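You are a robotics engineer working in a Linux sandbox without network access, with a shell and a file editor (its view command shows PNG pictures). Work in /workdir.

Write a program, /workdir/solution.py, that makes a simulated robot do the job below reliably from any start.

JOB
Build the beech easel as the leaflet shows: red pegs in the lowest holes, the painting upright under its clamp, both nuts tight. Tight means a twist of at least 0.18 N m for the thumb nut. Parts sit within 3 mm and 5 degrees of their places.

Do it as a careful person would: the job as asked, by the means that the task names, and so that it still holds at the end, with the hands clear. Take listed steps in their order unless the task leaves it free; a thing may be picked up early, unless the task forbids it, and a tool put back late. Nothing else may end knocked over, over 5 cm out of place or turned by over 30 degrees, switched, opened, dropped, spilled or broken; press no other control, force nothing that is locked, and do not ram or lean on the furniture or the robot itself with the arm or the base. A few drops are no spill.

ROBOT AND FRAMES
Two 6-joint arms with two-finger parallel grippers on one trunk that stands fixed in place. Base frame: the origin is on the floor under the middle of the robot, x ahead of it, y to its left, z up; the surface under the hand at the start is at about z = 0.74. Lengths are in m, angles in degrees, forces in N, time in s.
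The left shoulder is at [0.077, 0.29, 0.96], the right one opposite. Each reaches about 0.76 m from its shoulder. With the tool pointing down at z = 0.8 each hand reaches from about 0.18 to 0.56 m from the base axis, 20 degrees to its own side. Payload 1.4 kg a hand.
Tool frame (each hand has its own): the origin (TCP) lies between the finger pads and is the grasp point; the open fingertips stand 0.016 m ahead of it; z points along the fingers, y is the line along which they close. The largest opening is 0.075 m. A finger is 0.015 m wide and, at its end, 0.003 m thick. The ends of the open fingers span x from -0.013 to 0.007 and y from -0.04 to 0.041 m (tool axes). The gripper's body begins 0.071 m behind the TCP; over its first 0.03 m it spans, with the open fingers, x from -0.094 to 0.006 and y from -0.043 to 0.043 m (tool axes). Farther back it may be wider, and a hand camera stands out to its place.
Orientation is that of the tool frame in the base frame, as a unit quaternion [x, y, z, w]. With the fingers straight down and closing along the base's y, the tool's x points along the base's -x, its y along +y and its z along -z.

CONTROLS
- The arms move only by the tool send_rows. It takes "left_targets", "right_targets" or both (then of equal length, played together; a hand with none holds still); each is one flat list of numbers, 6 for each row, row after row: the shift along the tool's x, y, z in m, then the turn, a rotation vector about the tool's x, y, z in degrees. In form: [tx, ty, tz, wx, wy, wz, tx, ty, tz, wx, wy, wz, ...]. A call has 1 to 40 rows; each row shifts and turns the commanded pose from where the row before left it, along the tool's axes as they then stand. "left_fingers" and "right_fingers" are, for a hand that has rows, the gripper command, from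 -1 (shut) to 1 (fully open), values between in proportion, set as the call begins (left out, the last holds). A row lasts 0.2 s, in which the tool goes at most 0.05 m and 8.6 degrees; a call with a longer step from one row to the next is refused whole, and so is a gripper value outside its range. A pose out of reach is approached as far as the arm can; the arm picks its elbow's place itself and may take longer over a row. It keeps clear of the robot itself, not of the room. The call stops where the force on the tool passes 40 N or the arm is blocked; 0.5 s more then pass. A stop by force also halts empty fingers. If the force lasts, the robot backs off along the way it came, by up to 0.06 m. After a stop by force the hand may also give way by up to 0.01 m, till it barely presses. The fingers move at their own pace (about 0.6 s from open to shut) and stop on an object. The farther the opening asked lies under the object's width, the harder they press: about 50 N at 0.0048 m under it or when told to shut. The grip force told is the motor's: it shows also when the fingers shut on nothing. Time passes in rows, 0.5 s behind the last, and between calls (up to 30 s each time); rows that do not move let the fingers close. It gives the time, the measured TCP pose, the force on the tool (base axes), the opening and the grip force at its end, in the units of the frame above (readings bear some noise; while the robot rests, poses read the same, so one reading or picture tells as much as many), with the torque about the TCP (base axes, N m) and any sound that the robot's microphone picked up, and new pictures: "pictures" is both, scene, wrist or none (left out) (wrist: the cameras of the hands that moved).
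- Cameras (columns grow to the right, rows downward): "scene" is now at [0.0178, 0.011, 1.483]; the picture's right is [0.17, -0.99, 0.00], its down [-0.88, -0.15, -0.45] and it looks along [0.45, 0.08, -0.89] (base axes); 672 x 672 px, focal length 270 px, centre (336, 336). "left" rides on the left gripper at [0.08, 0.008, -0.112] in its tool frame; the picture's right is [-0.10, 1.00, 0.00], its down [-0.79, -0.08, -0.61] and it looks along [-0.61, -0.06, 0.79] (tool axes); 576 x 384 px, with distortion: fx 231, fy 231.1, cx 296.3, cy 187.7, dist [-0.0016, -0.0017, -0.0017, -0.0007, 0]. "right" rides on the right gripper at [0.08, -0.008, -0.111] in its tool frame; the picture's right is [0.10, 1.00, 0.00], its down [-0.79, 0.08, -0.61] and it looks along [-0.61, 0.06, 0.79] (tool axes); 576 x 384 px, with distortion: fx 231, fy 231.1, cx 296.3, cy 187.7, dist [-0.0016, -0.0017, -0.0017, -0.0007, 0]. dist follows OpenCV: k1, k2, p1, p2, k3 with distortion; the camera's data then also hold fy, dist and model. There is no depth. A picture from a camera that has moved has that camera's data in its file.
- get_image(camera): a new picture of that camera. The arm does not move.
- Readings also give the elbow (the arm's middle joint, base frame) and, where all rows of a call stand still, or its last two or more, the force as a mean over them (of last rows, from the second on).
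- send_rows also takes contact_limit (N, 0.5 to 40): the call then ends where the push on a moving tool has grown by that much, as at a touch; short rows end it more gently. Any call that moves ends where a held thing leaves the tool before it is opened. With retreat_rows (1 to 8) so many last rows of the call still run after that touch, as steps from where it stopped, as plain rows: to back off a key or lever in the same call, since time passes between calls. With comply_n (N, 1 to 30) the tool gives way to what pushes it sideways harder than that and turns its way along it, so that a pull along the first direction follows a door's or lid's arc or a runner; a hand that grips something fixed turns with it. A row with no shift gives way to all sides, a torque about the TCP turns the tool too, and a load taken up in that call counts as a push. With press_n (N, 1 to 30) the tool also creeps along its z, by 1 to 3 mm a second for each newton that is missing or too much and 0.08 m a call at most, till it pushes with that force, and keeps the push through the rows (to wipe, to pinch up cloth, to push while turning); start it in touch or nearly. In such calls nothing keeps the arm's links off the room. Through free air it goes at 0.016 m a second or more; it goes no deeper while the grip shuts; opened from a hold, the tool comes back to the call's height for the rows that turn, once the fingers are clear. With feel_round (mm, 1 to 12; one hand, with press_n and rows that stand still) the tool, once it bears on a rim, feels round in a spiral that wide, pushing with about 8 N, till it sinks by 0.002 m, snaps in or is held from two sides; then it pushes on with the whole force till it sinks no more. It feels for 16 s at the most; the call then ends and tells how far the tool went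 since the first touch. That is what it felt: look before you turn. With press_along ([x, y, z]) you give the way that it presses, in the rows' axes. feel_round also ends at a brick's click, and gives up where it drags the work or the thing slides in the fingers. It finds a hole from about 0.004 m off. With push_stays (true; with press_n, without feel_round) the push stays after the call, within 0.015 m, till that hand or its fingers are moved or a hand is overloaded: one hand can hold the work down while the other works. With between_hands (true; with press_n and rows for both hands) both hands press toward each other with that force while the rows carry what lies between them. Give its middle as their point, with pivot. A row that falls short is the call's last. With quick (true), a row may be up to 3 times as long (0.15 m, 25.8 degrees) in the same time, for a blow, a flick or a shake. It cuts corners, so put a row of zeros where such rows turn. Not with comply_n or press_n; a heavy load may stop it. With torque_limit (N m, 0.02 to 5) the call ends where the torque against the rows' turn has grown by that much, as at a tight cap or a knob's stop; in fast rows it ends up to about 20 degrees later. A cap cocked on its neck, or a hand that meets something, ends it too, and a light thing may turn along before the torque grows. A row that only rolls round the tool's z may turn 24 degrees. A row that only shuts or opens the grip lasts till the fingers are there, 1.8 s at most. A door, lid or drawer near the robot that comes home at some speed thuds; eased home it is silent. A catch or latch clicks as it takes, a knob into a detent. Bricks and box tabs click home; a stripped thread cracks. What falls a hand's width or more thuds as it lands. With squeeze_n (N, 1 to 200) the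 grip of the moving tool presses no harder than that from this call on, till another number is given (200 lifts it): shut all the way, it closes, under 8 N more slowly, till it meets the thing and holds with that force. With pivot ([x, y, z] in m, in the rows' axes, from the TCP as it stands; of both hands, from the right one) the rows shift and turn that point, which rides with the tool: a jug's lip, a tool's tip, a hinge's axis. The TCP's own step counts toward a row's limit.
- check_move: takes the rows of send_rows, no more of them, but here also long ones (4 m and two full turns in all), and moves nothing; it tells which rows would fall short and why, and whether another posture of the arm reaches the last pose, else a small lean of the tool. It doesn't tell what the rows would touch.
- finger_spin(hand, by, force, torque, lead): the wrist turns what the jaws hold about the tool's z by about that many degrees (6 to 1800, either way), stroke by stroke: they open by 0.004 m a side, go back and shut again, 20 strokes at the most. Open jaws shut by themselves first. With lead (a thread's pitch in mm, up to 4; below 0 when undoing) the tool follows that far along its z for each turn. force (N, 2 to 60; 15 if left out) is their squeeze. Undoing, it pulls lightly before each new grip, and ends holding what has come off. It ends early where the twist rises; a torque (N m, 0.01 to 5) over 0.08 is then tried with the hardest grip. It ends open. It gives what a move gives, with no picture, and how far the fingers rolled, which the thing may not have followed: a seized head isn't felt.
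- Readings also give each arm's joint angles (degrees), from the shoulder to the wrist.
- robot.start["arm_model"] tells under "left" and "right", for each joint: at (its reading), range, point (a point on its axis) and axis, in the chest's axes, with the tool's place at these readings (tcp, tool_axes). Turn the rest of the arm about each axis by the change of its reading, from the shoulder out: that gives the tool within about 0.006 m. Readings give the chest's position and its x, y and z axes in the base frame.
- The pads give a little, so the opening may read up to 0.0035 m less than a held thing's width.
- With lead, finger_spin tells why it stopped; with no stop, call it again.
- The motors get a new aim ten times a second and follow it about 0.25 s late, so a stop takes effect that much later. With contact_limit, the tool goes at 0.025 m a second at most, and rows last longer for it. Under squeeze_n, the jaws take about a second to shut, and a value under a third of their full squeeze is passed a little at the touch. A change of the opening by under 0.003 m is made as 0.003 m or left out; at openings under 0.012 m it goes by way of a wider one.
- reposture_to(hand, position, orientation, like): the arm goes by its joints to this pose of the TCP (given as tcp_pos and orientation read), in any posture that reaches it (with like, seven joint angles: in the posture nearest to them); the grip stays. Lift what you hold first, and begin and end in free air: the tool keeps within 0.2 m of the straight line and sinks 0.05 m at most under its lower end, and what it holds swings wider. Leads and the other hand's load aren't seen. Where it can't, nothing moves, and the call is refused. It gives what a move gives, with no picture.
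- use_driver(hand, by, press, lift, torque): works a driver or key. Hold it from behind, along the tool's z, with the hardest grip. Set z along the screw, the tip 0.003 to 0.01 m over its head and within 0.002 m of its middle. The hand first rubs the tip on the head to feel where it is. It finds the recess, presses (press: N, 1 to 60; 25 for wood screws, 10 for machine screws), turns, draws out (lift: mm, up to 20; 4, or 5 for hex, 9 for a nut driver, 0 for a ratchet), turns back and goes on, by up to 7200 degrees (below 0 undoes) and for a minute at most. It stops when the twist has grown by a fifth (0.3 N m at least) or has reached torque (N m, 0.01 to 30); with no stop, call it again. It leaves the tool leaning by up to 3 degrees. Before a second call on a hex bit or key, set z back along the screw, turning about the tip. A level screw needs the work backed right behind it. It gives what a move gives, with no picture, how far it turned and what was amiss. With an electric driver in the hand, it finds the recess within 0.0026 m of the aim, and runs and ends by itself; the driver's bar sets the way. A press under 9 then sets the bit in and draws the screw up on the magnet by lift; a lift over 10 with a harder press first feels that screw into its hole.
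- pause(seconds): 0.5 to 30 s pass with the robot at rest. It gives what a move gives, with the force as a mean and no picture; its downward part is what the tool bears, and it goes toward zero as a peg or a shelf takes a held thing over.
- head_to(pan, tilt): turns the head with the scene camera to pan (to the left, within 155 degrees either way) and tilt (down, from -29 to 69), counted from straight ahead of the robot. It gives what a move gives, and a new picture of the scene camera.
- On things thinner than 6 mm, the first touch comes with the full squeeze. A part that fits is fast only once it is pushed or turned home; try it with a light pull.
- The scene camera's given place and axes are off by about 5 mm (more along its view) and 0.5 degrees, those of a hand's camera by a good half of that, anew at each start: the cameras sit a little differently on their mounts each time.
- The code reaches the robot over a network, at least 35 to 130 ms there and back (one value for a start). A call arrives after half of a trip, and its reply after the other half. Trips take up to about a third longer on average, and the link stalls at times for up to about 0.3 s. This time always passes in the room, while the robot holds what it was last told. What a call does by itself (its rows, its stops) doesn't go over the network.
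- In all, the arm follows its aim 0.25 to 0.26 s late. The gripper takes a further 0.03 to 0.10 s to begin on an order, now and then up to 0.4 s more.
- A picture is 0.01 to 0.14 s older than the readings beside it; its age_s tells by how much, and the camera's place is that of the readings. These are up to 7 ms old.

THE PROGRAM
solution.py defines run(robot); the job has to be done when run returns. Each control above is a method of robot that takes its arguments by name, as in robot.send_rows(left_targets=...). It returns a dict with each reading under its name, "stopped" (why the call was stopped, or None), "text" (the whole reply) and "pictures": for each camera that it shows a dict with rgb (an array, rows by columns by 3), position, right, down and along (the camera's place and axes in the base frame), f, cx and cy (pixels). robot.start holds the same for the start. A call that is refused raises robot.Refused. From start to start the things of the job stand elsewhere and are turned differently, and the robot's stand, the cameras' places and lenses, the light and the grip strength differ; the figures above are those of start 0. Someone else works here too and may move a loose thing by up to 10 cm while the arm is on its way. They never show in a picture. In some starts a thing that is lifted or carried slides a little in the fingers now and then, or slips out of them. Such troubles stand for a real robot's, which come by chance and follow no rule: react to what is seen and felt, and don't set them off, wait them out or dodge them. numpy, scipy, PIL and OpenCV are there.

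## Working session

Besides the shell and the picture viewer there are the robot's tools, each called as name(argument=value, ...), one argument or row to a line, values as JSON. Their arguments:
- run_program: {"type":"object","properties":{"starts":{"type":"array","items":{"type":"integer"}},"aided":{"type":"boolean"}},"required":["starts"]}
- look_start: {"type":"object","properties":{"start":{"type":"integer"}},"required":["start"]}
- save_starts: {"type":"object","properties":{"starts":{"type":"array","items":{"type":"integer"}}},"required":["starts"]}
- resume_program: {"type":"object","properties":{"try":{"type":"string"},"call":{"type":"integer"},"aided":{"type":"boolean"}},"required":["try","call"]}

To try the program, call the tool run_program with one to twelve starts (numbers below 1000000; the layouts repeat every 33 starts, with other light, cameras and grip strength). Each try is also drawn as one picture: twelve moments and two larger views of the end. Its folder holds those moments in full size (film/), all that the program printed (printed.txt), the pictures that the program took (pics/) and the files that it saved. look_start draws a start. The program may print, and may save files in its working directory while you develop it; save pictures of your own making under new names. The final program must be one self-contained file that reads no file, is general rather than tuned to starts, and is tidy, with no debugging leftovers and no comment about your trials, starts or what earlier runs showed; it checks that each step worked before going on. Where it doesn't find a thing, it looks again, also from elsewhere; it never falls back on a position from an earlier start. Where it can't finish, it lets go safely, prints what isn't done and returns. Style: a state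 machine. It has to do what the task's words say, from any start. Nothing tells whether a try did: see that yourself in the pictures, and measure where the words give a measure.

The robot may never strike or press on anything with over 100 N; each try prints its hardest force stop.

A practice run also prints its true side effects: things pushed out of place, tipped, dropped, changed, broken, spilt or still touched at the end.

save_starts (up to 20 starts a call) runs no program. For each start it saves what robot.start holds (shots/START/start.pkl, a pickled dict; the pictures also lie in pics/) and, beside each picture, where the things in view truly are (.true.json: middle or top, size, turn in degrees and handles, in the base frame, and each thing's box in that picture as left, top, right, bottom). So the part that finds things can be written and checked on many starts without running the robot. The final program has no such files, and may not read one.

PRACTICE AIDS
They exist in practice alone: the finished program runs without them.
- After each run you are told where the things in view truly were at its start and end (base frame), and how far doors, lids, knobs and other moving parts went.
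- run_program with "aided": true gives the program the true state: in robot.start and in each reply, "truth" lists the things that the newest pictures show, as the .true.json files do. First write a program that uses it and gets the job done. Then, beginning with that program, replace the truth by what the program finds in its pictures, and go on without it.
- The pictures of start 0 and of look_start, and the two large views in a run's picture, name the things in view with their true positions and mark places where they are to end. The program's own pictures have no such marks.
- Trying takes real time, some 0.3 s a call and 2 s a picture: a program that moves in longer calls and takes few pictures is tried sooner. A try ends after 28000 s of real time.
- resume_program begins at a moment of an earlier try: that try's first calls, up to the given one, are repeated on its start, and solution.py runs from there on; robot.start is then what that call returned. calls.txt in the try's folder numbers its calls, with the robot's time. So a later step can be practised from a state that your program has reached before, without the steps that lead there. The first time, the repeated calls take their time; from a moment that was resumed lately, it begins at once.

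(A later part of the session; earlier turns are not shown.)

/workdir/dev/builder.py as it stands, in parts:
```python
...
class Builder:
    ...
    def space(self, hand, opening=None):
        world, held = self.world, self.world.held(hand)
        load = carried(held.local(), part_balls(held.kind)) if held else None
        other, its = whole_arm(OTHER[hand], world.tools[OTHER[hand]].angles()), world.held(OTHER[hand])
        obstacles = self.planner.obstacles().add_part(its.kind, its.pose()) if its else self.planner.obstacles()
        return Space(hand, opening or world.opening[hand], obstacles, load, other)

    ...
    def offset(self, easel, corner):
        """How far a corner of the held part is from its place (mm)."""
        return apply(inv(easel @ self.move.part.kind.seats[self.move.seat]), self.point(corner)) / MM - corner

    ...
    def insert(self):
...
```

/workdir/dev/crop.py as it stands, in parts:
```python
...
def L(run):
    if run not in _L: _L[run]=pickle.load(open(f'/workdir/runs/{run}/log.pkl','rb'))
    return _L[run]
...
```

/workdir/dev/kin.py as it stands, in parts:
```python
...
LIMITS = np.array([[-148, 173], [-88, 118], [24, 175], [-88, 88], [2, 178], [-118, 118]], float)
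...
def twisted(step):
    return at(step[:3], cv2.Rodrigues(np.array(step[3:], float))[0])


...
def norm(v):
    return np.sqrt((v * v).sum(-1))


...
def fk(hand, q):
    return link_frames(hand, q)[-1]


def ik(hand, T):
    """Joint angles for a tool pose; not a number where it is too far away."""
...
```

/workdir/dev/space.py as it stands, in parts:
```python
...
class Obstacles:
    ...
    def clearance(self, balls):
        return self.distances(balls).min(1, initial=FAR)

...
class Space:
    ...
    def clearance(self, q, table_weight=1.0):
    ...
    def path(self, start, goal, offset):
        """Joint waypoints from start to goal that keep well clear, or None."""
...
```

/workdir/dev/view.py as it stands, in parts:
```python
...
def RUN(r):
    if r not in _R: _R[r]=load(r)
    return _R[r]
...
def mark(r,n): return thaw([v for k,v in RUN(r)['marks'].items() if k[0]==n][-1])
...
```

View /workdir/runs/048_start45/film.png

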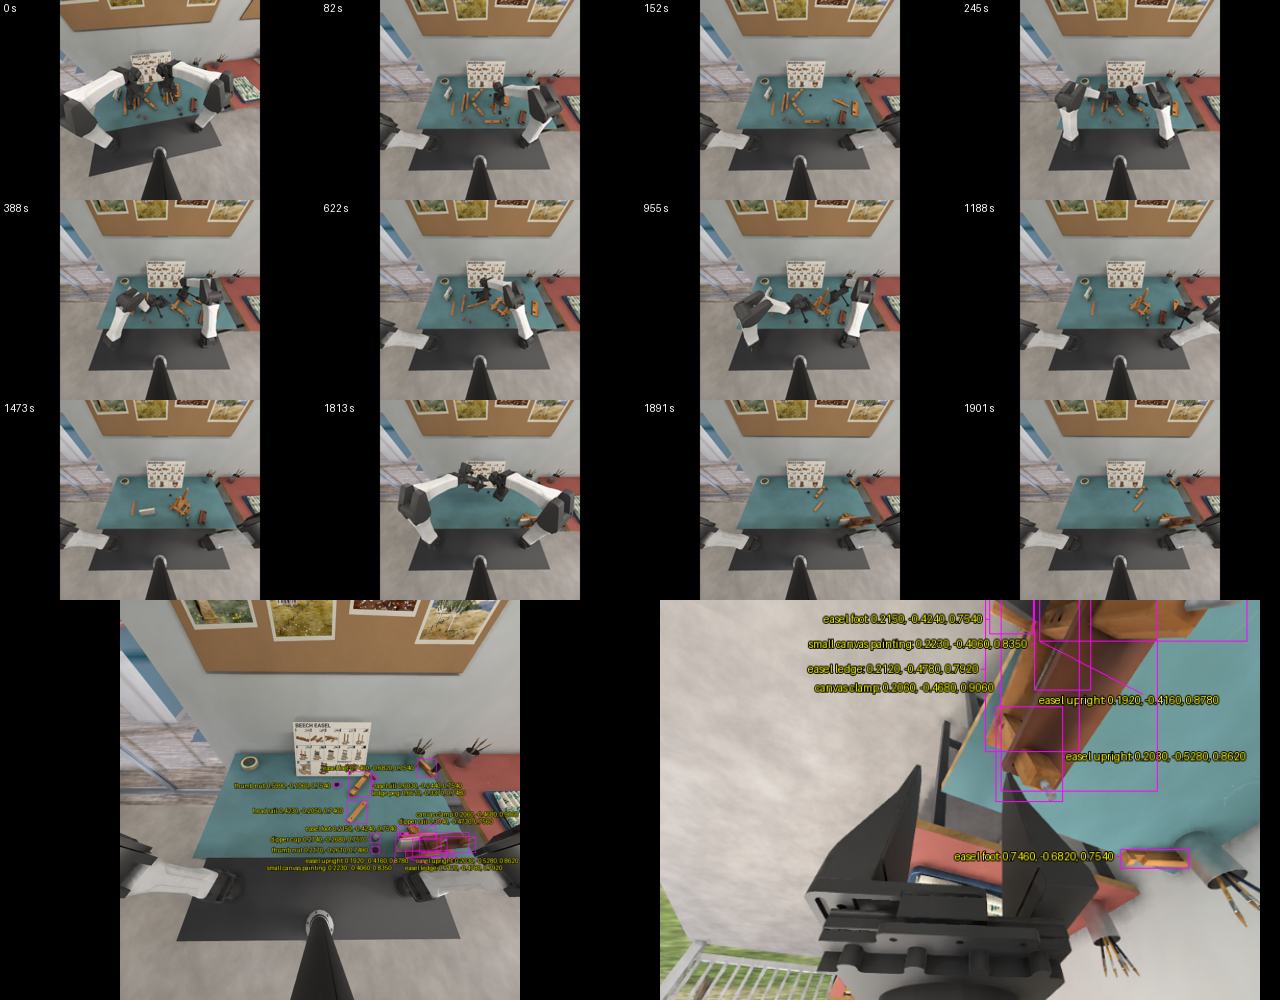

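```bash
cd /workdir; awk '/^#6[4-9][0-9] |^#70[0-9] /{f=1} /^#715 /{exit} f' runs/048_start45/out.txt | cut -c1-200 | head -70; sed -n '655,664p' runs/048_start45/calls.txt | cut -c1-200
```

```text
#642 1616s slide clamp right seat 0
   #644 r0 -0 -0 49.4 / 0 0 0  at -0.1 0.1 48.8 / -0.1 -0.2 0  F -0 -0 -2
  look#645 clam:0.73 err [ 0.6 -0.   1.5] sill [ 7.  0. -0.]
  eye2#646 clam:0.54 err [ 0.6 -0.   1.6] sill [ 7.  0. -0.]
   #646 r0 SEEN h=34.7  at -1 0.5 33.9 / -0.2 0.9 0.2  F 1 -0 -1
#646 1623s slide clamp right seat 0
   #647 r0 -0 -0 34.7 / 0 0 0  at -0.7 0.2 34.6 / -0.1 0.5 -0  F 0 -0 -1
  look#648 clam:0.65 err [-0.2 -0.2  1.4] sill [ 7.  0. -0.]
  eye2#649 clam:0.67 err [-0.1 -0.2  1.2] sill [ 7.  0. -0.]
   #649 r0 SEEN h=21.6  at -0.5 -0.4 21.6 / -0.2 0.1 -0  F -2 1 -0
#649 1627s slide clamp right seat 0
#649 1627s seat clamp right seat 0
  look#650 clam:0.55 err [ 0.2 -0.3  0.4] sill [ 7.  0. -0.]
  eye2#651 clam:0.71 err [-0.  -0.3  0.7] sill [ 7.  0. -0.]
   #651 r0 SEEN h=0.5  at -1.2 -0.1 0.1 / -0.6 0.4 0.1  F -1 -1 2
#651 1630s release clamp right seat 0
  look#654 clam:0.64 err [ 0.3 -0.2  0.5] sill [ 7.  0. -0.]
#654 1636s check clamp right seat 0
  eye2#655 clam:0.71 err [ 0.3 -0.3  0.8] sill [ 7.  0. -0.]
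#655 1636s choose 
#655 1636s tend clamp right seat 0
  #660 heard: thud
  look#661 foot:0.01 foot:0.00 dipp:0.00 upri:0.03 ledg:0.02 pain:0.04 clam:0.10 err [ 90.6  46.2 -16.6] sill [-123.  -16.   -0.]
#662 1673s poke painting right seat 0
  look#663 foot:0.00 foot:0.00 dipp:0.00 upri:0.06 ledg:0.01 pain:0.15 clam:0.08 err [ 88.4  36.6 -16.6] sill [-127.  -40.   -0.]
   poke #664 tip [ -1.9  -9.2 -11.3] out 0.7  F [-2. -1. -2.]
  look#666 foot:0.00 dipp:0.00 upri:0.07 ledg:0.00 pain:0.15 clam:0.06 err [ 84.8  29.6 -16.5] sill [-130.  -46.   -0.]
   poke #666 tip [ -3.   -2.3 -12.6] out 0.0  F [-1. -0. -4.]
  look#668 foot:0.00 foot:0.00 dipp:0.00 upri:0.06 ledg:0.03 pain:0.01 clam:0.09 err [ 89.5  38.  -16.6] sill [-128.  -38.   -0.]
#668 1694s choose 
#669 1705s approach head rail left seat None
  look#670 head:0.95 err [148.5  32.1  -0.4] sill [-148.   67.   -0.]
  look#671 head:0.96 err [148.5  32.1  -0.4] sill [-148.   67.   -0.]
#671 1712s take head rail left seat None
  settle 2.7 0.8 [-0.6 -0.4 -0.1  0.   0.2 -0.1]
  look#675 head:0.89 err [147.3  30.1   0.5] sill [-148.   67.   -0.]
#675 1719s lay head rail left seat None
  look#676 sill:0.00 foot:0.00 foot:0.00 upri:0.00 upri:0.00 ledg:0.00 head:0.87 err [154.1  36.    4.1] sill [-148.   67.   -0.]
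#677 1727s release head rail left seat None
  look#680 sill:0.00 foot:0.00 foot:0.00 upri:0.00 upri:0.00 head:0.94 err [153.3  36.1  -0.1] sill [-148.   67.   -0.]
#680 1731s choose 
#681 1739s approach head rail right seat 0
  look#683 sill:0.00 foot:0.00 head:0.98 err [153.4  35.3  -0.1] sill [-148.   67.   -0.]
  look#684 head:0.95 err [153.6  35.   -0.1] sill [-148.   67.   -0.]
#684 1756s take head rail right seat 0
  settle 3.5 1.3 [ 0.   0.2  1.  -0.2  0.9  0. ]
  look#688 sill:0.00 head:0.83 err [152.1  35.1   1.7] sill [-148.   67.   -0.]
#688 1763s offer head rail right seat 0
  look#689 sill:0.00 foot:0.00 foot:0.00 dipp:0.00 clam:0.01 head:0.59 nut:0.00 err [166.3  42.    2. ] sill [-148.   67.   -0.]
#689 1769s look_on head rail right seat 0
  eye2#691 sill:0.00 foot:0.00 upri:0.03 upri:0.03 ledg:0.00 pain:0.06 clam:0.08 head:0.42 err [167.   41.9   1.1] sill [-148.   67.   -0.]
#691 1786s align head rail right seat 0
  look#693 sill:0.00 foot:0.00 foot:0.00 dipp:0.00 clam:0.00 head:0.60 err [166.   41.8   1.3] sill [-148.   67.   -0.]
  eye2#694 sill:0.00 foot:0.00 upri:0.04 upri:0.02 ledg:0.00 pain:0.07 clam:0.06 head:0.49 err [166.2  41.9   1.4] sill [-148.   67.   -0.]
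#694 1793s insert head rail right seat 0
   #698 r0 0 0 24.3 / 0 0 0  at 0.1 0.1 24.9 / -0.1 1.9 0.1  F -1 -1 -1
   #699 r0 0 0 13.8 / 0 0 0  at -0.6 -0.7 11.7 / -0.8 0.4 0.1  F -0 0 -1
  look#700 sill:0.00 foot:0.00 foot:0.00 dipp:0.00 clam:0.00 head:0.59 err [165.7  42.2   2.1] sill [-148.   67.   -0.]
  eye2#701 sill:0.00 foot:0.00 upri:0.03 upri:0.02 ledg:0.00 pain:0.06 clam:0.07 head:0.50 err [163.1  44.3   2. ] sill [-148.   67.   -0.]
   #701 r0 SEEN h=12.6  at -2.8 0.8 12.2 / -1 0.3 0.8  F 0 -0 -0
#701 1809s slide head rail right seat 0
#701 1809s seat head rail right seat 0
  look#702 sill:0.00 foot:0.00 foot:0.00 dipp:0.00 upri:0.00 clam:0.06 head:0.70 err [165.4  42.2  11.4] sill [-149.   66.   -0.]
  eye2#703 sill:0.00 foot:0.00 upri:0.05 upri:0.02 ledg:0.00 pain:0.05 clam:0.07 head:0.47 err [162.3  42.8   6.3] sill [-148.   68.   -0.]
   #703 r0 SEEN h=-1.4  at -4.1 -1.6 -1.5 / -0.8 -0.1 -0.1  F 0 -0 0
#703 1818s release head rail right seat 0
  #705 heard: thud
  look#706 sill:0.00 foot:0.00 foot:0.00 dipp:0.00 upri:0.00 upri:0.00 clam:0.00 head:0.06 err [165.2  45.2 227.7] sill [-148.   68.   -0.]
#706 1832s check head rail right seat 0
  eye2#707 sill:0.00 foot:0.00 upri:0.04 upri:0.03 ledg:0.00 pain:0.06 clam:0.07 head:0.10 err [165.2  45.2 227.7] sill [-148.   68.   -0.]
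655 1636.5 s get_image
656 1646.1 s send_rows
657 1648.3 s send_rows
658 1649.7 s send_rows
659 1659.0 s send_rows
660 1667.8 s send_rows
661 1669.6 s send_rows
662 1673.1 s reposture_to
663 1676.3 s send_rows
664 1681.5 s send_rows
```

```bash
cd /workdir/dev; cat > /tmp/t13.py <<'EOF'
import sys; sys.path.insert(0,'/workdir/dev')
from view import *
r=sys.argv[1]; a,b=map(int,sys.argv[2:4])
for n,name,kw,rep in RUN(r)['log']:
    if a<=n<=b:
        h='left' if 'left_targets' in kw or kw.get('hand')=='left' else 'right'
        rows=len(kw.get(h+'_targets',[]))//6
        print(n,name,h,rows,{k:v for k,v in kw.items() if 'targets' not in k and k not in('position','orientation','like')},'t=%.1f'%rep.get('time_s',0),np.array(rep.get(h+'_joint angles',[0])),np.array(rep.get(h+'_tcp_pos',[0])),np.array(rep.get(h+'_wrist_force',[0])),rep.get('stopped'))
EOF
python3 /tmp/t13.py 048_start45 654 662; cat space.py; cat kin.py | sed -n 60,155p
```

```text
654 send_rows right 6 {'pictures': 'wrist'} t=1635.7 [ 39.2   8.2   0.  109.9  58.9 115.6 -99.5] [ 0.378 -0.184  0.954] [ 0.1  0.1 -0.2] None
655 get_image right 0 {'camera': 'left'} t=0.0 [0] [0] [0] None
656 send_rows left 40 {'pictures': 'none'} t=1646.1 [-67.5   5.2   0.   93.7  83.3  88.5  -0.3] [0.156 0.522 1.006] [0.7 2.5 2. ] None
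657 send_rows left 8 {'pictures': 'none'} t=1648.3 [-70.2   4.6   0.   94.8  83.6  89.9   1.8] [0.142 0.521 1.005] [ 0.2 -0.8 -0.6] None
658 send_rows right 2 {'pictures': 'none', 'right_fingers': -1.0} t=1649.7 [ 39.1   8.2   0.  109.8  58.2 115.5 -99.5] [ 0.381 -0.182  0.955] [ 0.6 -0.2  0.1] None
659 send_rows right 40 {'pictures': 'none'} t=1659.0 [-16.2   9.6   0.  106.8   2.6  99.4  22.4] [ 0.538 -0.45   1.013] [-0.1 -0.2 -3. ] None
660 send_rows right 40 {'pictures': 'none'} t=1667.8 [-28.2  20.7   0.  147.6 -18.1  32.2  80.2] [ 0.383 -0.287  0.866] [ 0.1 -1.9 -1. ] None
661 send_rows right 6 {'pictures': 'wrist'} t=1669.6 [-27.9  21.    0.  148.7 -18.2  29.9  80.9] [ 0.375 -0.279  0.868] [ 0.6 -1.1 -3.7] None
662 reposture_to right 0 {'hand': 'right'} t=1673.1 [-28.   21.    0.  148.6 -18.   30.2  80.8] [ 0.375 -0.28   0.868] [ 0.3  0.8 -0.4] None

# ---------------------------------------------------------------- room to move
# The robot and what it carries are balls (x, y, z, radius); obstacles are boxes.

FAR = 0.05
ROBOT_BOXES = [(-80, 165, -410, 410, 820, 890), (-50, 50, -50, 50, 890, 1600)]


def steps(a, b, stride):
    return np.linspace(a, b, max(2, math.ceil(abs(b - a) / stride) + 1))


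def finger_balls():
    balls = []
    for z in np.r_[16, 11, 6, 0:-67:-7.3]:
        back, outside = [np.interp(-z, -FINGER_Z, side) for side in (FINGER_BACK, FINGER_OUTSIDE)]
        radius = float(np.clip(-z / 15, 0, 2))
        balls += [(x, y, z, radius) for x in steps(back, FINGER_FRONT, 9) for y in (0, outside)]
        balls += [(x, outside / 2, z, radius) for x in (back, FINGER_FRONT) if outside > 10]
    return np.array(balls) * MM


def palm_balls(hand, stride):
    balls = [(x, y, -74, 13) for x in steps(-83, -5, stride) for y in steps(-32, 32, stride)]
    balls += [(-80, 0, -94, 20), (86, 8 * SIDE[hand], -119, 20)] + [(-44, 0, z, 33) for z in (-100, -122, -144, -166)]
    return np.array(balls + [(x, 8 * SIDE[hand], -125, 8) for x in steps(-15, 70, 0.75 * stride)]) * MM


FINGER_BALLS = finger_balls()
PALM_BALLS = {hand: palm_balls(hand, 12) for hand in HANDS}
HULL_BALLS = {hand: palm_balls(hand, 120) for hand in HANDS}
LINK_BALLS = {0: np.array([(0, 0, z, 0.042) for z in steps(0.1, 0.22, 0.04)] + [(0, 0, 0.264, 0.06)]),
              1: np.array([(-0.06, 0, z, 0.04) for z in steps(0.02, 0.245, 0.035)]),
              2: np.array([(-0.06, 0, 0.074, 0.042), (-0.05, 0, 0.03, 0.036)])}


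def hand_balls(hand, opening):
    finger = FINGER_BALLS + [0, opening / 2, 0, 0]
    return np.vstack([finger, finger * [1, -1, 1, 1], PALM_BALLS[hand]])


def part_balls(kind, stride=0.009):
    """Points along the edges of a part's bulk."""
    points = []
    for box in kind.bulk:
        for k in range(3):
            points += list(itertools.product(*[steps(*box[i], stride) if i == k else box[i] for i in range(3)]))
    return np.pad(np.array(points), ((0, 0), (0, 1)))


def carried(T, balls):
    centres = apply(T, balls[:, :3])
    return np.concatenate([centres, np.broadcast_to(balls[:, 3:], centres.shape[:-1] + (1,))], -1)


def arm_balls(frames):
    return np.concatenate([carried(frames[k], balls) for k, balls in LINK_BALLS.items()], -2)


def whole_arm(hand, q):
    frames = link_frames(hand, q)
    return np.vstack([carried(frames[-1], hand_balls(hand, FULL_OPENING)[::5]), arm_balls(frames)])


class Obstacles:
    """Boxes, each with its owner."""

    def __init__(self):
        self.boxes = []

    def add(self, T, bulk, owner=None, round=False):
        for box in bulk:
            centre, half = T @ at(box.mean(1)), (box[:, 1] - box[:, 0]) / 2
            reach = np.abs(centre[:3, :3]) @ half + FAR
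            self.boxes.append((inv(centre), half, round, centre[:3, 3] - reach, centre[:3, 3] + reach, owner))
        return self

    def add_part(self, kind, T, owner=None):
        return self.add(T, kind.bulk, owner, kind.round)

    def distances(self, balls):
        """For a stack of sets of balls, the distance of each set from each box, up to FAR."""
        result = np.full((len(balls), len(self.boxes)), FAR)
        columns = np.ascontiguousarray(np.moveaxis(balls, -1, 0), np.float32)
        low, high = (columns[:3] - columns[3]).min(2).T, (columns[:3] + columns[3]).max(2).T
        for k, (into, half, round, box_low, box_high, _) in enumerate(self.boxes):
            near = np.nonzero(((low < box_high) & (high > box_low)).all(1))[0]
            if len(near):
                some = columns[:, near].reshape(4, -1)
                p = np.abs(np.float32(into[:3, :3]) @ some[:3] + np.float32(into[:3, 3:]))
                if round:
                    p[0], p[1] = np.hypot(p[0], p[1]), 0
                p -= np.float32(half[:, None])
                inside = np.minimum(np.maximum(np.maximum(p[0], p[1]), p[2]), 0)
                outside = np.sqrt(np.square(np.maximum(p, 0)).sum(0))
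                result[near, k] = np.minimum((inside + outside - some[3]).reshape(len(near), -1).min(1), FAR)
        return result

    def clearance(self, balls):
        return self.distances(balls).min(1, initial=FAR)

    def touched(self, balls, margin):
        near = self.distances(balls).min(0) < margin
        return list(dict.fromkeys(box[-1] for box, hit in zip(self.boxes, near) if hit))


ROBOT = Obstacles().add(SAME, np.array(ROBOT_BOXES).reshape(-1, 3, 2) * MM + np.array([-0.008, 0.008]))


def over_table(balls, table_z=TABLE_Z):
    return (balls[..., 2] - balls[..., 3]).min(-1) - table_z


class Space:
    """How much room one arm has, with a given grip and load, among obstacles and beside the other arm."""

    def __init__(self, hand, opening, obstacles, load=None, other=None):
        self.hand, self.obstacles, self.other = hand, obstacles, other
        self.balls = hand_balls(hand, opening)
        if load is not None:
            self.balls = np.vstack([self.balls, load])

    def bodies(self, q):
        frames = link_frames(self.hand, q)
        return carried(frames[-1], self.balls), arm_balls(frames)

    def clearance(self, q, table_weight=1.0):
        if len(q) > 200:
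            return np.concatenate([self.clearance(q[i:i + 200], table_weight) for i in range(0, len(q), 200)])
        hand, arm = self.bodies(q)
        room = [over_table(hand) * table_weight] + [o.clearance(balls) for o in (self.obstacles, ROBOT) for balls in (hand, arm)]
        coarse = np.concatenate([hand[:, ::4], hand[:, 2 * len(FINGER_BALLS):][:, :len(PALM_BALLS[self.hand])], arm], 1)
        room.append(self.apart(coarse[:, :-arm.shape[1]], np.array([[*SHOULDER[self.hand], 0.09]])))
        if self.other is not None:
            room.append(self.apart(coarse, self.other) - 0.015)
        return np.min(room, 0)

    @staticmethod
    def apart(balls, others):
        square = (np.square(balls[..., :3]).sum(-1)[..., None] + np.square(others[:, :3]).sum(-1)
                  - 2 * balls[..., :3] @ others[:, :3].T)
        return (np.sqrt(np.maximum(square, 0)) - balls[..., 3:] - others[:, 3]).min((1, 2))

    def path(self, start, goal, offset):
        """Joint waypoints from start to goal that keep well clear, or None."""
        ends = np.array([start, goal])
        room_at_ends = np.minimum(self.clearance(ends), 0.03) - 0.002
        weight = np.array([1.3, 1.3, 1.0, 0.7, 0.6, 0.4])
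        low, high = np.maximum(ends.min(0) - 45, LIMITS[:, 0] + offset + [0, 0, 8, 3, 14, 3]), \
            np.minimum(ends.max(0) + 45, LIMITS[:, 1] + offset - [0, 0, 3, 3, 14, 3])
        random = np.random.default_rng(0)

        def free_share(a, b, wanted):
            share = np.linspace(0, 1, int(norm((b - a) * weight) / 2.0) + 2)[1:]
            q = a + (b - a) * share[:, None]
            needed = (room_at_ends + 0.0012 * np.maximum(norm((q[:, None] - ends) * weight) - 3, 0)).min(1)
            blocked = np.nonzero(self.clearance(q) < np.minimum(needed, wanted))[0]
            return 1.0 if not len(blocked) else 0.0 if blocked[0] < 2 else share[blocked[0] - 2]

        def extend(tree, target, wanted):
            nearest = min(tree, key=lambda way: norm((way[-1] - target) * weight))
            share = free_share(nearest[-1], target, wanted)
            if share > 0:
                tree.append(nearest + [nearest[-1] + (target - nearest[-1]) * share])
            return share

        def shorten(way, wanted):
            for _ in range(30 if len(way) > 2 else 0):
                i, j = sorted(random.integers(0, len(way) - 1, 2))
                a, b = [way[k] + (way[k + 1] - way[k]) * random.uniform() for k in (i, j)]
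                if i < j and free_share(a, b, wanted) == 1:
                    way = way[:i + 1] + [a, b] + way[j + 1:]
            kept = [0]
            while kept[-1] < len(way) - 1:
                kept.append(next((j for j in range(len(way) - 1, kept[-1] + 1, -1)
                                  if free_share(way[kept[-1]], way[j], wanted) == 1), kept[-1] + 1))
            return [way[k] for k in kept]

        for wanted, tries in ((0.028, 150), (0.014, 400)):
            trees = [[start]], [[goal]]
            if free_share(start, goal, wanted) == 1:
                return [start, goal]
            for n in range(tries):
                one, two = trees[n % 2], trees[1 - n % 2]
                target = random.uniform(low, high)
                if n % 4 < 2:
                    target = np.clip(one[random.integers(len(one))][-1] + random.normal(0, 12, 6), low, high)
                if extend(one, target, wanted) > 0 and extend(two, one[-1][-1], wanted) == 1:
                    return shorten(trees[0][-1] + trees[1][-1][-2::-1], wanted)
        return None

def apply(T, points):
    """Points (or one point) carried by a pose; a stack of poses gives a stack of results."""
    points = np.asarray(points, float)
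    origin = T[..., :3, 3] if points.ndim == 1 else T[..., None, :3, 3]
    return points @ np.swapaxes(T[..., :3, :3], -1, -2) + origin


def twisted(step):
    return at(step[:3], cv2.Rodrigues(np.array(step[3:], float))[0])


def twist(A, B):
    """The step from pose A to pose B in A's axes."""
    D = inv(A) @ B
    return np.concatenate([D[..., :3, 3], Rotation.from_matrix(D[..., :3, :3]).as_rotvec()], -1)


def gap(A, B):
    """Distance and angle between two poses."""
    cos = ((A[..., :3, :3] * B[..., :3, :3]).sum((-1, -2)) - 1) / 2
    return norm(A[..., :3, 3] - B[..., :3, 3]), np.degrees(np.arccos(np.clip(cos, -1, 1)))


def line(A, B, stride, swing=6.0):
    """Evenly spaced poses on the straight way from A to B, without A."""
    n = max(1, math.ceil(max(np.divide(gap(A, B), [stride, swing]))))
    step = twist(A, B)
    return np.array([A @ twisted(step * i / n) for i in range(1, n + 1)])


def about(point, T):
    """The motion T done about a point rather than about the origin."""
    return at(point) @ T @ at(np.negative(point))


def norm(v):
    return np.sqrt((v * v).sum(-1))


def unit(v):
    return v / (norm(v)[..., None] + 1e-12)


def heading(v):
    return np.degrees(np.arctan2(v[..., 1], v[..., 0]))


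def link_frames(hand, q):
    """Frames behind the shoulder, the elbow and the three wrist joints, and the tool's."""
    s = SIDE[hand]
    T = at(SHOULDER[hand]) @ rz(-s * q[..., 0])
    frames = []
    for offset, joint in (((0.02, 0, 0), ry(q[..., 1])), ((0, 0, 0.264), ry(q[..., 2])),
                          ((-0.06, 0, 0.245), ry(q[..., 3])), ((0, 0, 0.074), rx(-s * q[..., 4])),
                          ((0, 0, 0), ry(q[..., 5])), ((0.044, -0.1663 * s, 0), rx(90 * s))):
        joint[..., :3, 3] = offset
        T = T @ joint
        frames.append(T)
    return frames


def fk(hand, q):
    return link_frames(hand, q)[-1]


def ik(hand, T):
    """Joint angles for a tool pose; not a number where it is too far away."""
    s = SIDE[hand]
    wrist = T[..., :3, 3] - 0.044 * T[..., :3, 0] - 0.1663 * T[..., :3, 2] - SHOULDER[hand]
    azimuth = heading(wrist)
    M = rz(-azimuth) @ T @ rx(-90 * s)
    pitch = np.arctan2(-s * M[..., 0, 1], -s * M[..., 2, 1]) % (2 * math.pi)
    r, z = norm(wrist[..., :2]) - 0.02 - 0.074 * np.sin(pitch), wrist[..., 2] - 0.074 * np.cos(pitch)
    cos = (r * r + z * z - UPPER_ARM ** 2 - FOREARM ** 2) / (2 * UPPER_ARM * FOREARM)
    bend = np.arccos(np.where(np.abs(cos) <= 1, cos, np.nan))
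    shoulder = np.arctan2(r, z) - np.arctan2(FOREARM * np.sin(bend), UPPER_ARM + FOREARM * np.cos(bend))
    elbow = bend + FOREARM_BEND
    return np.degrees(np.stack([-s * np.radians(azimuth), shoulder, elbow, pitch - shoulder - elbow,
                                np.arccos(np.clip(M[..., 1, 1], -1, 1)),
                                np.arctan2(-s * M[..., 1, 0], s * M[..., 1, 2])], -1))


def joint_twists(hand, q):
    """What one radian of each joint does to the tool, as twists about the base's origin (6x6)."""
    s = SIDE[hand]
    F = link_frames(hand, q)
    axes = np.array([-s * UP, F[0][:3, 1], F[0][:3, 1], F[0][:3, 1], -s * F[2][:3, 0], F[4][:3, 1]])
    points = np.array([SHOULDER[hand]] + [F[i][:3, 3] for i in (0, 1, 2, 3, 3)])
    return np.vstack([np.cross(points, axes).T, axes.T])


def joint_margin(q):
    """How far the joints are from their stops, from a stretched elbow and from a folded wrist."""
    low, high = LIMITS[:, 0] + [60, 0, 6, 0, 12, 0], LIMITS[:, 1] - [60, 0, 0, 0, 12, 0]
    return np.nan_to_num(np.minimum(q - low, high - q).min(-1), nan=-99.0)
```

```bash
cd /workdir/dev; cat > /tmp/t14.py <<'EOF'
import sys; sys.path.insert(0,'/workdir/dev')
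from view import *
r=sys.argv[1]; n0=int(sys.argv[2]); a,bb=map(int,sys.argv[3:5]); h=sys.argv[5]
b=mark(r,n0); L={l[0]:l for l in RUN(r)['log']}
prev=[l for n,l in L.items() if n<a and h+'_joint angles' in l[3]][-1][3]
q=np.delete(prev[h+'_joint angles'],2); T=fk(h,q); sp=b.space(h,0.0); off=b.world.tools[h].offset(); print('offset',off)
for n in range(a,bb+1):
    rows=np.reshape(L[n][2].get(h+'_targets',[]),(-1,6))
    for i,row in enumerate(rows):
        T=T@twisted(np.r_[row[:3],np.radians(row[3:])]); q=ik(h,T)
        if i%2==0: print(n,i,q.round(0),T[:3,3].round(3),'%.0f'%(1000*sp.clearance((q+off)[None])[0]), '%.3f %.1f'%(norm(row[:3]),norm(row[3:])))
    print('  reading',np.delete(L[n][3][h+'_joint angles'],2),L[n][3]['text'][:0])
EOF
python3 /tmp/t14.py 048_start45 655 659 661 right; python3 - <<'EOF'
import sys; sys.path.insert(0,'/workdir/dev')
from view import *
print(LIMITS)
for l in RUN('048_start45')['log']:
    if l[0] in(659,660): print(l[3]['text'][:700])
EOF
```

```text
offset [-0.235 -0.165 -0.247 -1.114 -0.771 -1.259]
659 0 [ 38.   8. 108.  56. 117. -98.] [ 0.395 -0.182  0.966] 19 0.018 5.0
659 2 [ 37.   7. 107.  54. 118. -96.] [ 0.406 -0.184  0.984] 16 0.017 4.7
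659 4 [ 34.   6. 104.  51. 119. -91.] [ 0.43  -0.192  1.01 ] 10 0.020 6.7
659 6 [ 31.   6. 100.  47. 121. -86.] [ 0.454 -0.204  1.043] 31 0.021 6.7
659 8 [ 29.   5.  97.  44. 122. -82.] [ 0.468 -0.214  1.065] 49 0.011 3.6
659 10 [ 29.   5.  96.  43. 122. -81.] [ 0.472 -0.217  1.072] 50 0.003 1.0
659 12 [ 28.   5.  99.  42. 120. -80.] [ 0.469 -0.218  1.054] 39 0.015 1.7
659 14 [ 27.   5.  99.  42. 119. -78.] [ 0.471 -0.221  1.054] 36 0.002 1.4
659 16 [ 26.   5.  99.  40. 119. -76.] [ 0.474 -0.226  1.053] 33 0.003 1.9
659 18 [ 25.   5.  99.  39. 118. -72.] [ 0.477 -0.233  1.051] 30 0.004 2.7
659 20 [ 23.   5.  99.  37. 117. -68.] [ 0.482 -0.243  1.05 ] 26 0.006 3.7
659 22 [ 21.   5. 100.  34. 116. -62.] [ 0.488 -0.255  1.048] 25 0.007 4.6
659 24 [ 17.   8. 100.  30. 114. -55.] [ 0.499 -0.268  1.027] 17 0.022 4.7
659 26 [ 14.   8. 101.  26. 113. -46.] [ 0.508 -0.286  1.025] 22 0.010 6.5
659 28 [ 10.   8. 102.  21. 111. -36.] [ 0.518 -0.306  1.024] 29 0.012 7.2
659 30 [  5.   8. 103.  16. 109. -26.] [ 0.529 -0.328  1.024] 41 0.013 7.7
659 32 [  0.   8. 103.  11. 106. -14.] [ 0.54  -0.353  1.029] 50 0.014 8.0
659 34 [ -5.   8. 104.   5. 104.  -2.] [ 0.551 -0.381  1.036] 50 0.015 8.0
659 36 [-10.   8. 105.  -1. 101.   9.] [ 0.559 -0.41   1.046] 50 0.016 7.6
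659 38 [-14.   8. 106.  -6.  99.  21.] [ 0.563 -0.44   1.061] 50 0.017 7.2
  reading [-16.2   9.6 106.8   2.6  99.4  22.4] 
660 0 [-19.   8. 107. -11.  97.  31.] [ 0.564 -0.469  1.077] 50 0.017 6.5
660 2 [-23.   9. 108. -16.  95.  41.] [ 0.562 -0.497  1.092] 50 0.015 5.7
660 4 [-27.   9. 108. -20.  93.  50.] [ 0.556 -0.521  1.109] 50 0.014 4.8
660 6 [-30.   9. 109. -24.  92.  57.] [ 0.549 -0.542  1.122] 50 0.013 4.0
660 8 [-32.   9. 109. -27.  91.  63.] [ 0.541 -0.558  1.134] 50 0.010 3.1
660 10 [-34.   9. 110. -29.  90.  67.] [ 0.535 -0.571  1.143] 50 0.007 2.3
660 12 [-35.   9. 110. -31.  89.  71.] [ 0.529 -0.58   1.15 ] 50 0.006 1.7
660 14 [-37.   9. 110. -32.  89.  73.] [ 0.524 -0.586  1.155] 50 0.004 1.2
660 16 [-37.   9. 110. -33.  88.  75.] [ 0.521 -0.591  1.159] 50 0.003 0.8
660 18 [-38.   9. 110. -33.  88.  76.] [ 0.518 -0.594  1.161] 50 0.002 0.7
660 20 [-37.   9. 111. -31.  87.  76.] [ 0.526 -0.581  1.141] 50 0.015 2.0
660 22 [-36.  10. 112. -30.  84.  77.] [ 0.529 -0.571  1.123] 50 0.012 2.1
660 24 [-36.  11. 115. -29.  80.  77.] [ 0.533 -0.551  1.092] 50 0.021 3.7
660 26 [-35.  12. 119. -28.  74.  78.] [ 0.533 -0.518  1.047] 50 0.030 5.4
660 28 [-33.  14. 124. -27.  65.  78.] [ 0.523 -0.473  0.995] 50 0.036 6.7
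660 30 [-32.  16. 130. -25.  56.  79.] [ 0.5   -0.421  0.947] 50 0.038 7.4
660 32 [-30.  17. 136. -24.  46.  80.] [ 0.468 -0.369  0.912] 50 0.034 7.1
660 34 [-29.  19. 141. -23.  38.  81.] [ 0.433 -0.326  0.892] 40 0.027 6.1
660 36 [-28.  21. 145. -22.  31.  82.] [ 0.404 -0.296  0.883] 24 0.019 4.5
660 38 [-27.  21. 147. -21.  27.  83.] [ 0.384 -0.279  0.881] 23 0.012 2.8
  reading [-28.2  20.7 147.6 -18.1  32.2  80.2] 
661 0 [-27.  22. 149. -21.  25.  83.] [ 0.373 -0.269  0.881] 23 0.006 1.4
661 2 [-27.  22. 150. -21.  23.  83.] [ 0.367 -0.265  0.881] 24 0.003 0.8
661 4 [-27.  22. 150. -21.  23.  83.] [ 0.367 -0.265  0.881] 24 0.000 0.0
  reading [-27.9  21.  148.7 -18.2  29.9  80.9] 
[[-148.  173.]
 [ -88.  118.]
 [  24.  175.]
 [ -88.   88.]
 [   2.  178.]
 [-118.  118.]]
time_s: 1659.0
left_tcp_pos: [0.1419, 0.5216, 1.0048]
left_orientation: [-0.588, 0.809, -0.015, -0.021]
left_wrist_force: [-1.2, -0.7, -0.9]
left_wrist_torque: [0.02, 0.01, -0.03]
left_opening: 0.0316
left_grasp_force: 0.0
left_joint angles: [-70.2, 4.6, 0.0, 94.8, 83.6, 89.9, 1.8]
left_elbow: [0.0742, 0.3391, 1.2229]
right_tcp_pos: [0.5379, -0.4501, 1.0127]
right_orientation: [0.323, 0.797, -0.043, 0.509]
right_wrist_force: [-0.1, -0.2, -3.0]
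right_wrist_torque: [-0.04, 0.6, 0.03]
right_opening: 0.0232
right_grasp_force: 56.6
right_joint angles: [-16.2, 9.6, 0.0, 106.8, 2.6, 99.4, 22.4]
right_elbow: [0.1209, -0.3181, 1.2201]
right joints allow a turn about the tool's z of: [90.0, -140.0]
ch
time_s: 1667.8
left_tcp_pos: [0.142, 0.5217, 1.0049]
left_orientation: [-0.588, 0.809, -0.015, -0.02]
left_wrist_force: [-0.1, -0.1, -0.8]
left_wrist_torque: [0.02, -0.02, -0.05]
left_opening: 0.0316
left_grasp_force: 0.0
left_joint angles: [-70.1, 4.6, 0.0, 94.7, 83.6, 89.9, 1.8]
left_elbow: [0.0742, 0.3391, 1.2229]
right_tcp_pos: [0.3825, -0.287, 0.8663]
right_orientation: [0.613, 0.596, 0.518, -0.002]
right_wrist_force: [0.1, -1.9, -1.0]
right_wrist_torque: [-0.39, 0.21, -0.12]
right_opening: 0.0232
right_grasp_force: 56.9
right_joint angles: [-28.2, 20.7, 0.0, 147.6, -18.1, 32.2, 80.2]
right_elbow: [0.16, -0.354, 1.2071]
right joints allow a turn about the tool's z of: [30.0, -210.0]
che
```

```bash
cd /workdir; awk '/^#348 /{f=1} /^#368 /{exit} f' runs/048_start46/out.txt | cut -c1-200 | head -40; python3 /tmp/t13.py 048_start46 356 360; awk '/^#569 /{f=1} /^#612 /{exit} f' runs/048_start46/out.txt | cut -c1-200 | head -70
```

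```text
#348 741s approach upright right seat 0
  look#349 upri:0.94 err [-1.8 -2.2  0. ] sill [-0.  3.  0.]
  look#350 upri:0.95 err [-1.7 -2.1  0. ] sill [-0.  3.  0.]
#350 750s take upright right seat 0
  settle 3.9 0.7 [-0.6  0.4  0.2  0.2  0.1 -0. ]
  look#354 upri:0.85 err [-2.1 -1.5  0.8] sill [-0.  3.  0.]
#354 757s offer upright right seat 0
  look#355 upri:0.81 err [-2.  -0.7  0.1] sill [-0.  3.  0.]
#355 765s look_on upright right seat 0
  eye2#357 upri:0.45 err [-1.3 -0.3  0.5] sill [-0.  4.  0.]
#357 778s align upright right seat 0
  #359 stopped in row 20 (right hand): the force on the tool passed its limit at 40 N (the readings are from after the stop); the commanded pose is now the measured one
Trouble: the right arm stopped: stopped in row 20 (right hand): the force on the tool passed its limit at 40 N (the readings are from after the stop); the commanded pose is now the measured one.
#359 784s recover upright right seat 0
#362 795s put_down upright right seat 0
  look#363 dipp:0.11 upri:0.74 err [-0.   1.5  0. ] sill [1. 5. 0.]
#363 797s lay upright right seat None
  look#364 upri:0.87 err [-1.  -1.7 -0.6] sill [-1.  6.  0.]
#365 808s release upright right seat None
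  look#368 upri:0.92 err [-1.1 -2.7 -0.1] sill [-0.  5.  0.]
356 send_rows left 40 {'pictures': 'none'} t=777.0 [ 38.4  42.8   0.  132.5 -65.   56.8  68.8] [ 0.337 -0.079  0.834] [ 0.8 -0.5  2.6] None
357 send_rows left 2 {'pictures': 'wrist'} t=777.9 [ 38.2  42.6   0.  132.5 -64.9  56.8  68.7] [ 0.338 -0.079  0.834] [-0.1  0.7 -0.6] None
358 reposture_to right 0 {'hand': 'right'} t=779.4 [  1.7   4.5   0.  143.5 -21.7  44.  -15.4] [ 0.412 -0.178  0.896] [1.  0.1 0. ] None
359 send_rows right 21 {'pictures': 'wrist'} t=783.9 [ -5.4  40.3   0.  152.7 -88.8  38.6  19.9] [ 0.416 -0.193  0.828] [1.4 1.1 7.7] stopped in row 20 (right hand): the force on the tool passed its limit at 40 N (the readings are from after the stop); the commanded pose is now the measured one
360 send_rows left 40 {'pictures': 'none'} t=792.9 [-66.1   2.4   0.   95.5  77.1  95.1   1.5] [0.152 0.542 1.007] [2.1 2.  1.8] None
#569 1329s withdraw peg right seat 1
#570 1334s offer peg right seat 1
#570 1334s align peg right seat 1
  look#572 peg:0.57 err [-0.2 -3.2  1.1] sill [-2.  7.  0.]
  eye2#573 peg:0.50 peg:0.35 err [-0.5 -0.2 -0.2] sill [-2.  7.  0.]
#573 1341s insert peg right seat 1
   #574 r1 1 -24 -3.3 / -24 0 0  at 1.1 -23.8 -3.3 / -23.7 1.5 1.3  F -2 -2 0
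  look#575 peg:0.38 err [-0.7  0.4 -0.3] sill [-2.  7.  0.]
  eye2#576 peg:0.33 peg:0.34 err [-0.7  0.6 -0.2] sill [-2.  7.  0.]
   #580 r1 1 -24 -3.3 / -24 0 0  at 1.9 -23.9 -3.5 / -23.9 1.3 1.3  F -2 -1 -0
   #582 r1 1 -19 -3.3 / -24 0 0  at -0 -20.7 -2.7 / -24.4 2.3 0.6  F -1 -0 -0
   #583 r1 1 -17.3 -1 / -24 0 0  at -0.1 -20.1 -2.4 / -23.9 2.1 0.9  F -3 -2 -1
   #584 r1 1 -16.3 1.2 / -24 0 0  at 0.7 -18.7 0.3 / -22.6 2.4 0.7  F 1 -0 0
   #585 r1 0 -14.5 1.2 / -13.2 0 0  at -1.6 -18.3 -0.6 / -13.8 0.2 0  F -0 -1 0
   #586 r1 0 -11.5 0.5 / -2.4 0 0  at -2.2 -13.3 -0.5 / -2.9 0.9 -0.1  F -0 -1 1
  look#587 upri:0.25 peg:0.81 err [-1.5  4.8 -1. ] sill [-2.  6.  0.]
  eye2#588 peg:0.49 peg:0.24 err [-0.4  5.1  0.6] sill [-1.  7.  0.]
   #588 r1 SEEN h=16.9  at -0.4 -16.8 -0.3 / -1.7 1.2 -2.7  F 0 0 0
#588 1368s slide peg right seat 1
#588 1368s seat peg right seat 1
  look#589 upri:0.31 peg:0.54 pain:0.40 err [-0.6  4.9  0.3] sill [-1.  5.  0.]
  eye2#590 peg:0.66 peg:0.29 err [-1.   0.5  0.5] sill [-1.  6.  0.]
   #590 r1 SEEN h=20.2  at -1 -20.2 1 / -0.5 0.2 -6.5  F 1 -1 -1
  look#591 peg:0.56 pain:0.34 err [-0.   2.3  0.7] sill [-2.  6.  0.]
  eye2#592 peg:0.32 err [0.3 0.8 0.7] sill [-2.  7.  0.]
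   #592 r1 SEEN h=14.1  at -2 -14.1 0.6 / 0.9 -0.1 -7.3  F 1 -1 -1
  look#593 peg:0.56 cup:0.06 err [ 1.1 30.2 -3.5] sill [ -8. -20.   0.]
  eye2#594 peg:0.39 err [-0.7 -1.1 -3.6] sill [-2.  7.  0.]
   #594 r1 SEEN h=16.5  at -2 -16.5 -3.7 / 3.1 -3.8 -6.1  F -1 -0 -0
#594 1385s let_go peg right seat 1
#594 1385s release peg right seat 1
Trouble: the right arm cannot reach there.
#596 1391s recover peg right seat 1
#601 1405s search 
  look#603  
#603 1414s choose 
#603 1414s approach ledge right seat 0
  look#604 upri:0.25 ledg:0.93 err [ 5.  -2.1  0.5] sill [-1.  7.  0.]
  look#605 ledg:0.81 head:0.35 err [ 4.9 -2.1  0.4] sill [-1.  7.  0.]
#605 1424s take ledge right seat 0
  settle 3.7 1.0 [ 0.2  0.6  0.6  0.1 -0.5  0. ]
  look#609 upri:0.19 ledg:0.75 head:0.40 err [ 5.6 -1.9 -0.4] sill [-1.  7.  0.]
#609 1433s offer ledge right seat 0
  look#610 ledg:0.52 err [ 5.5  0.1 -0.2] sill [-1.  7.  0.]
#610 1441s look_on ledge right seat 0
  eye2#612 ledg:0.55 err [2.8 0.6 0.9] sill [-1.  7.  0.]
```

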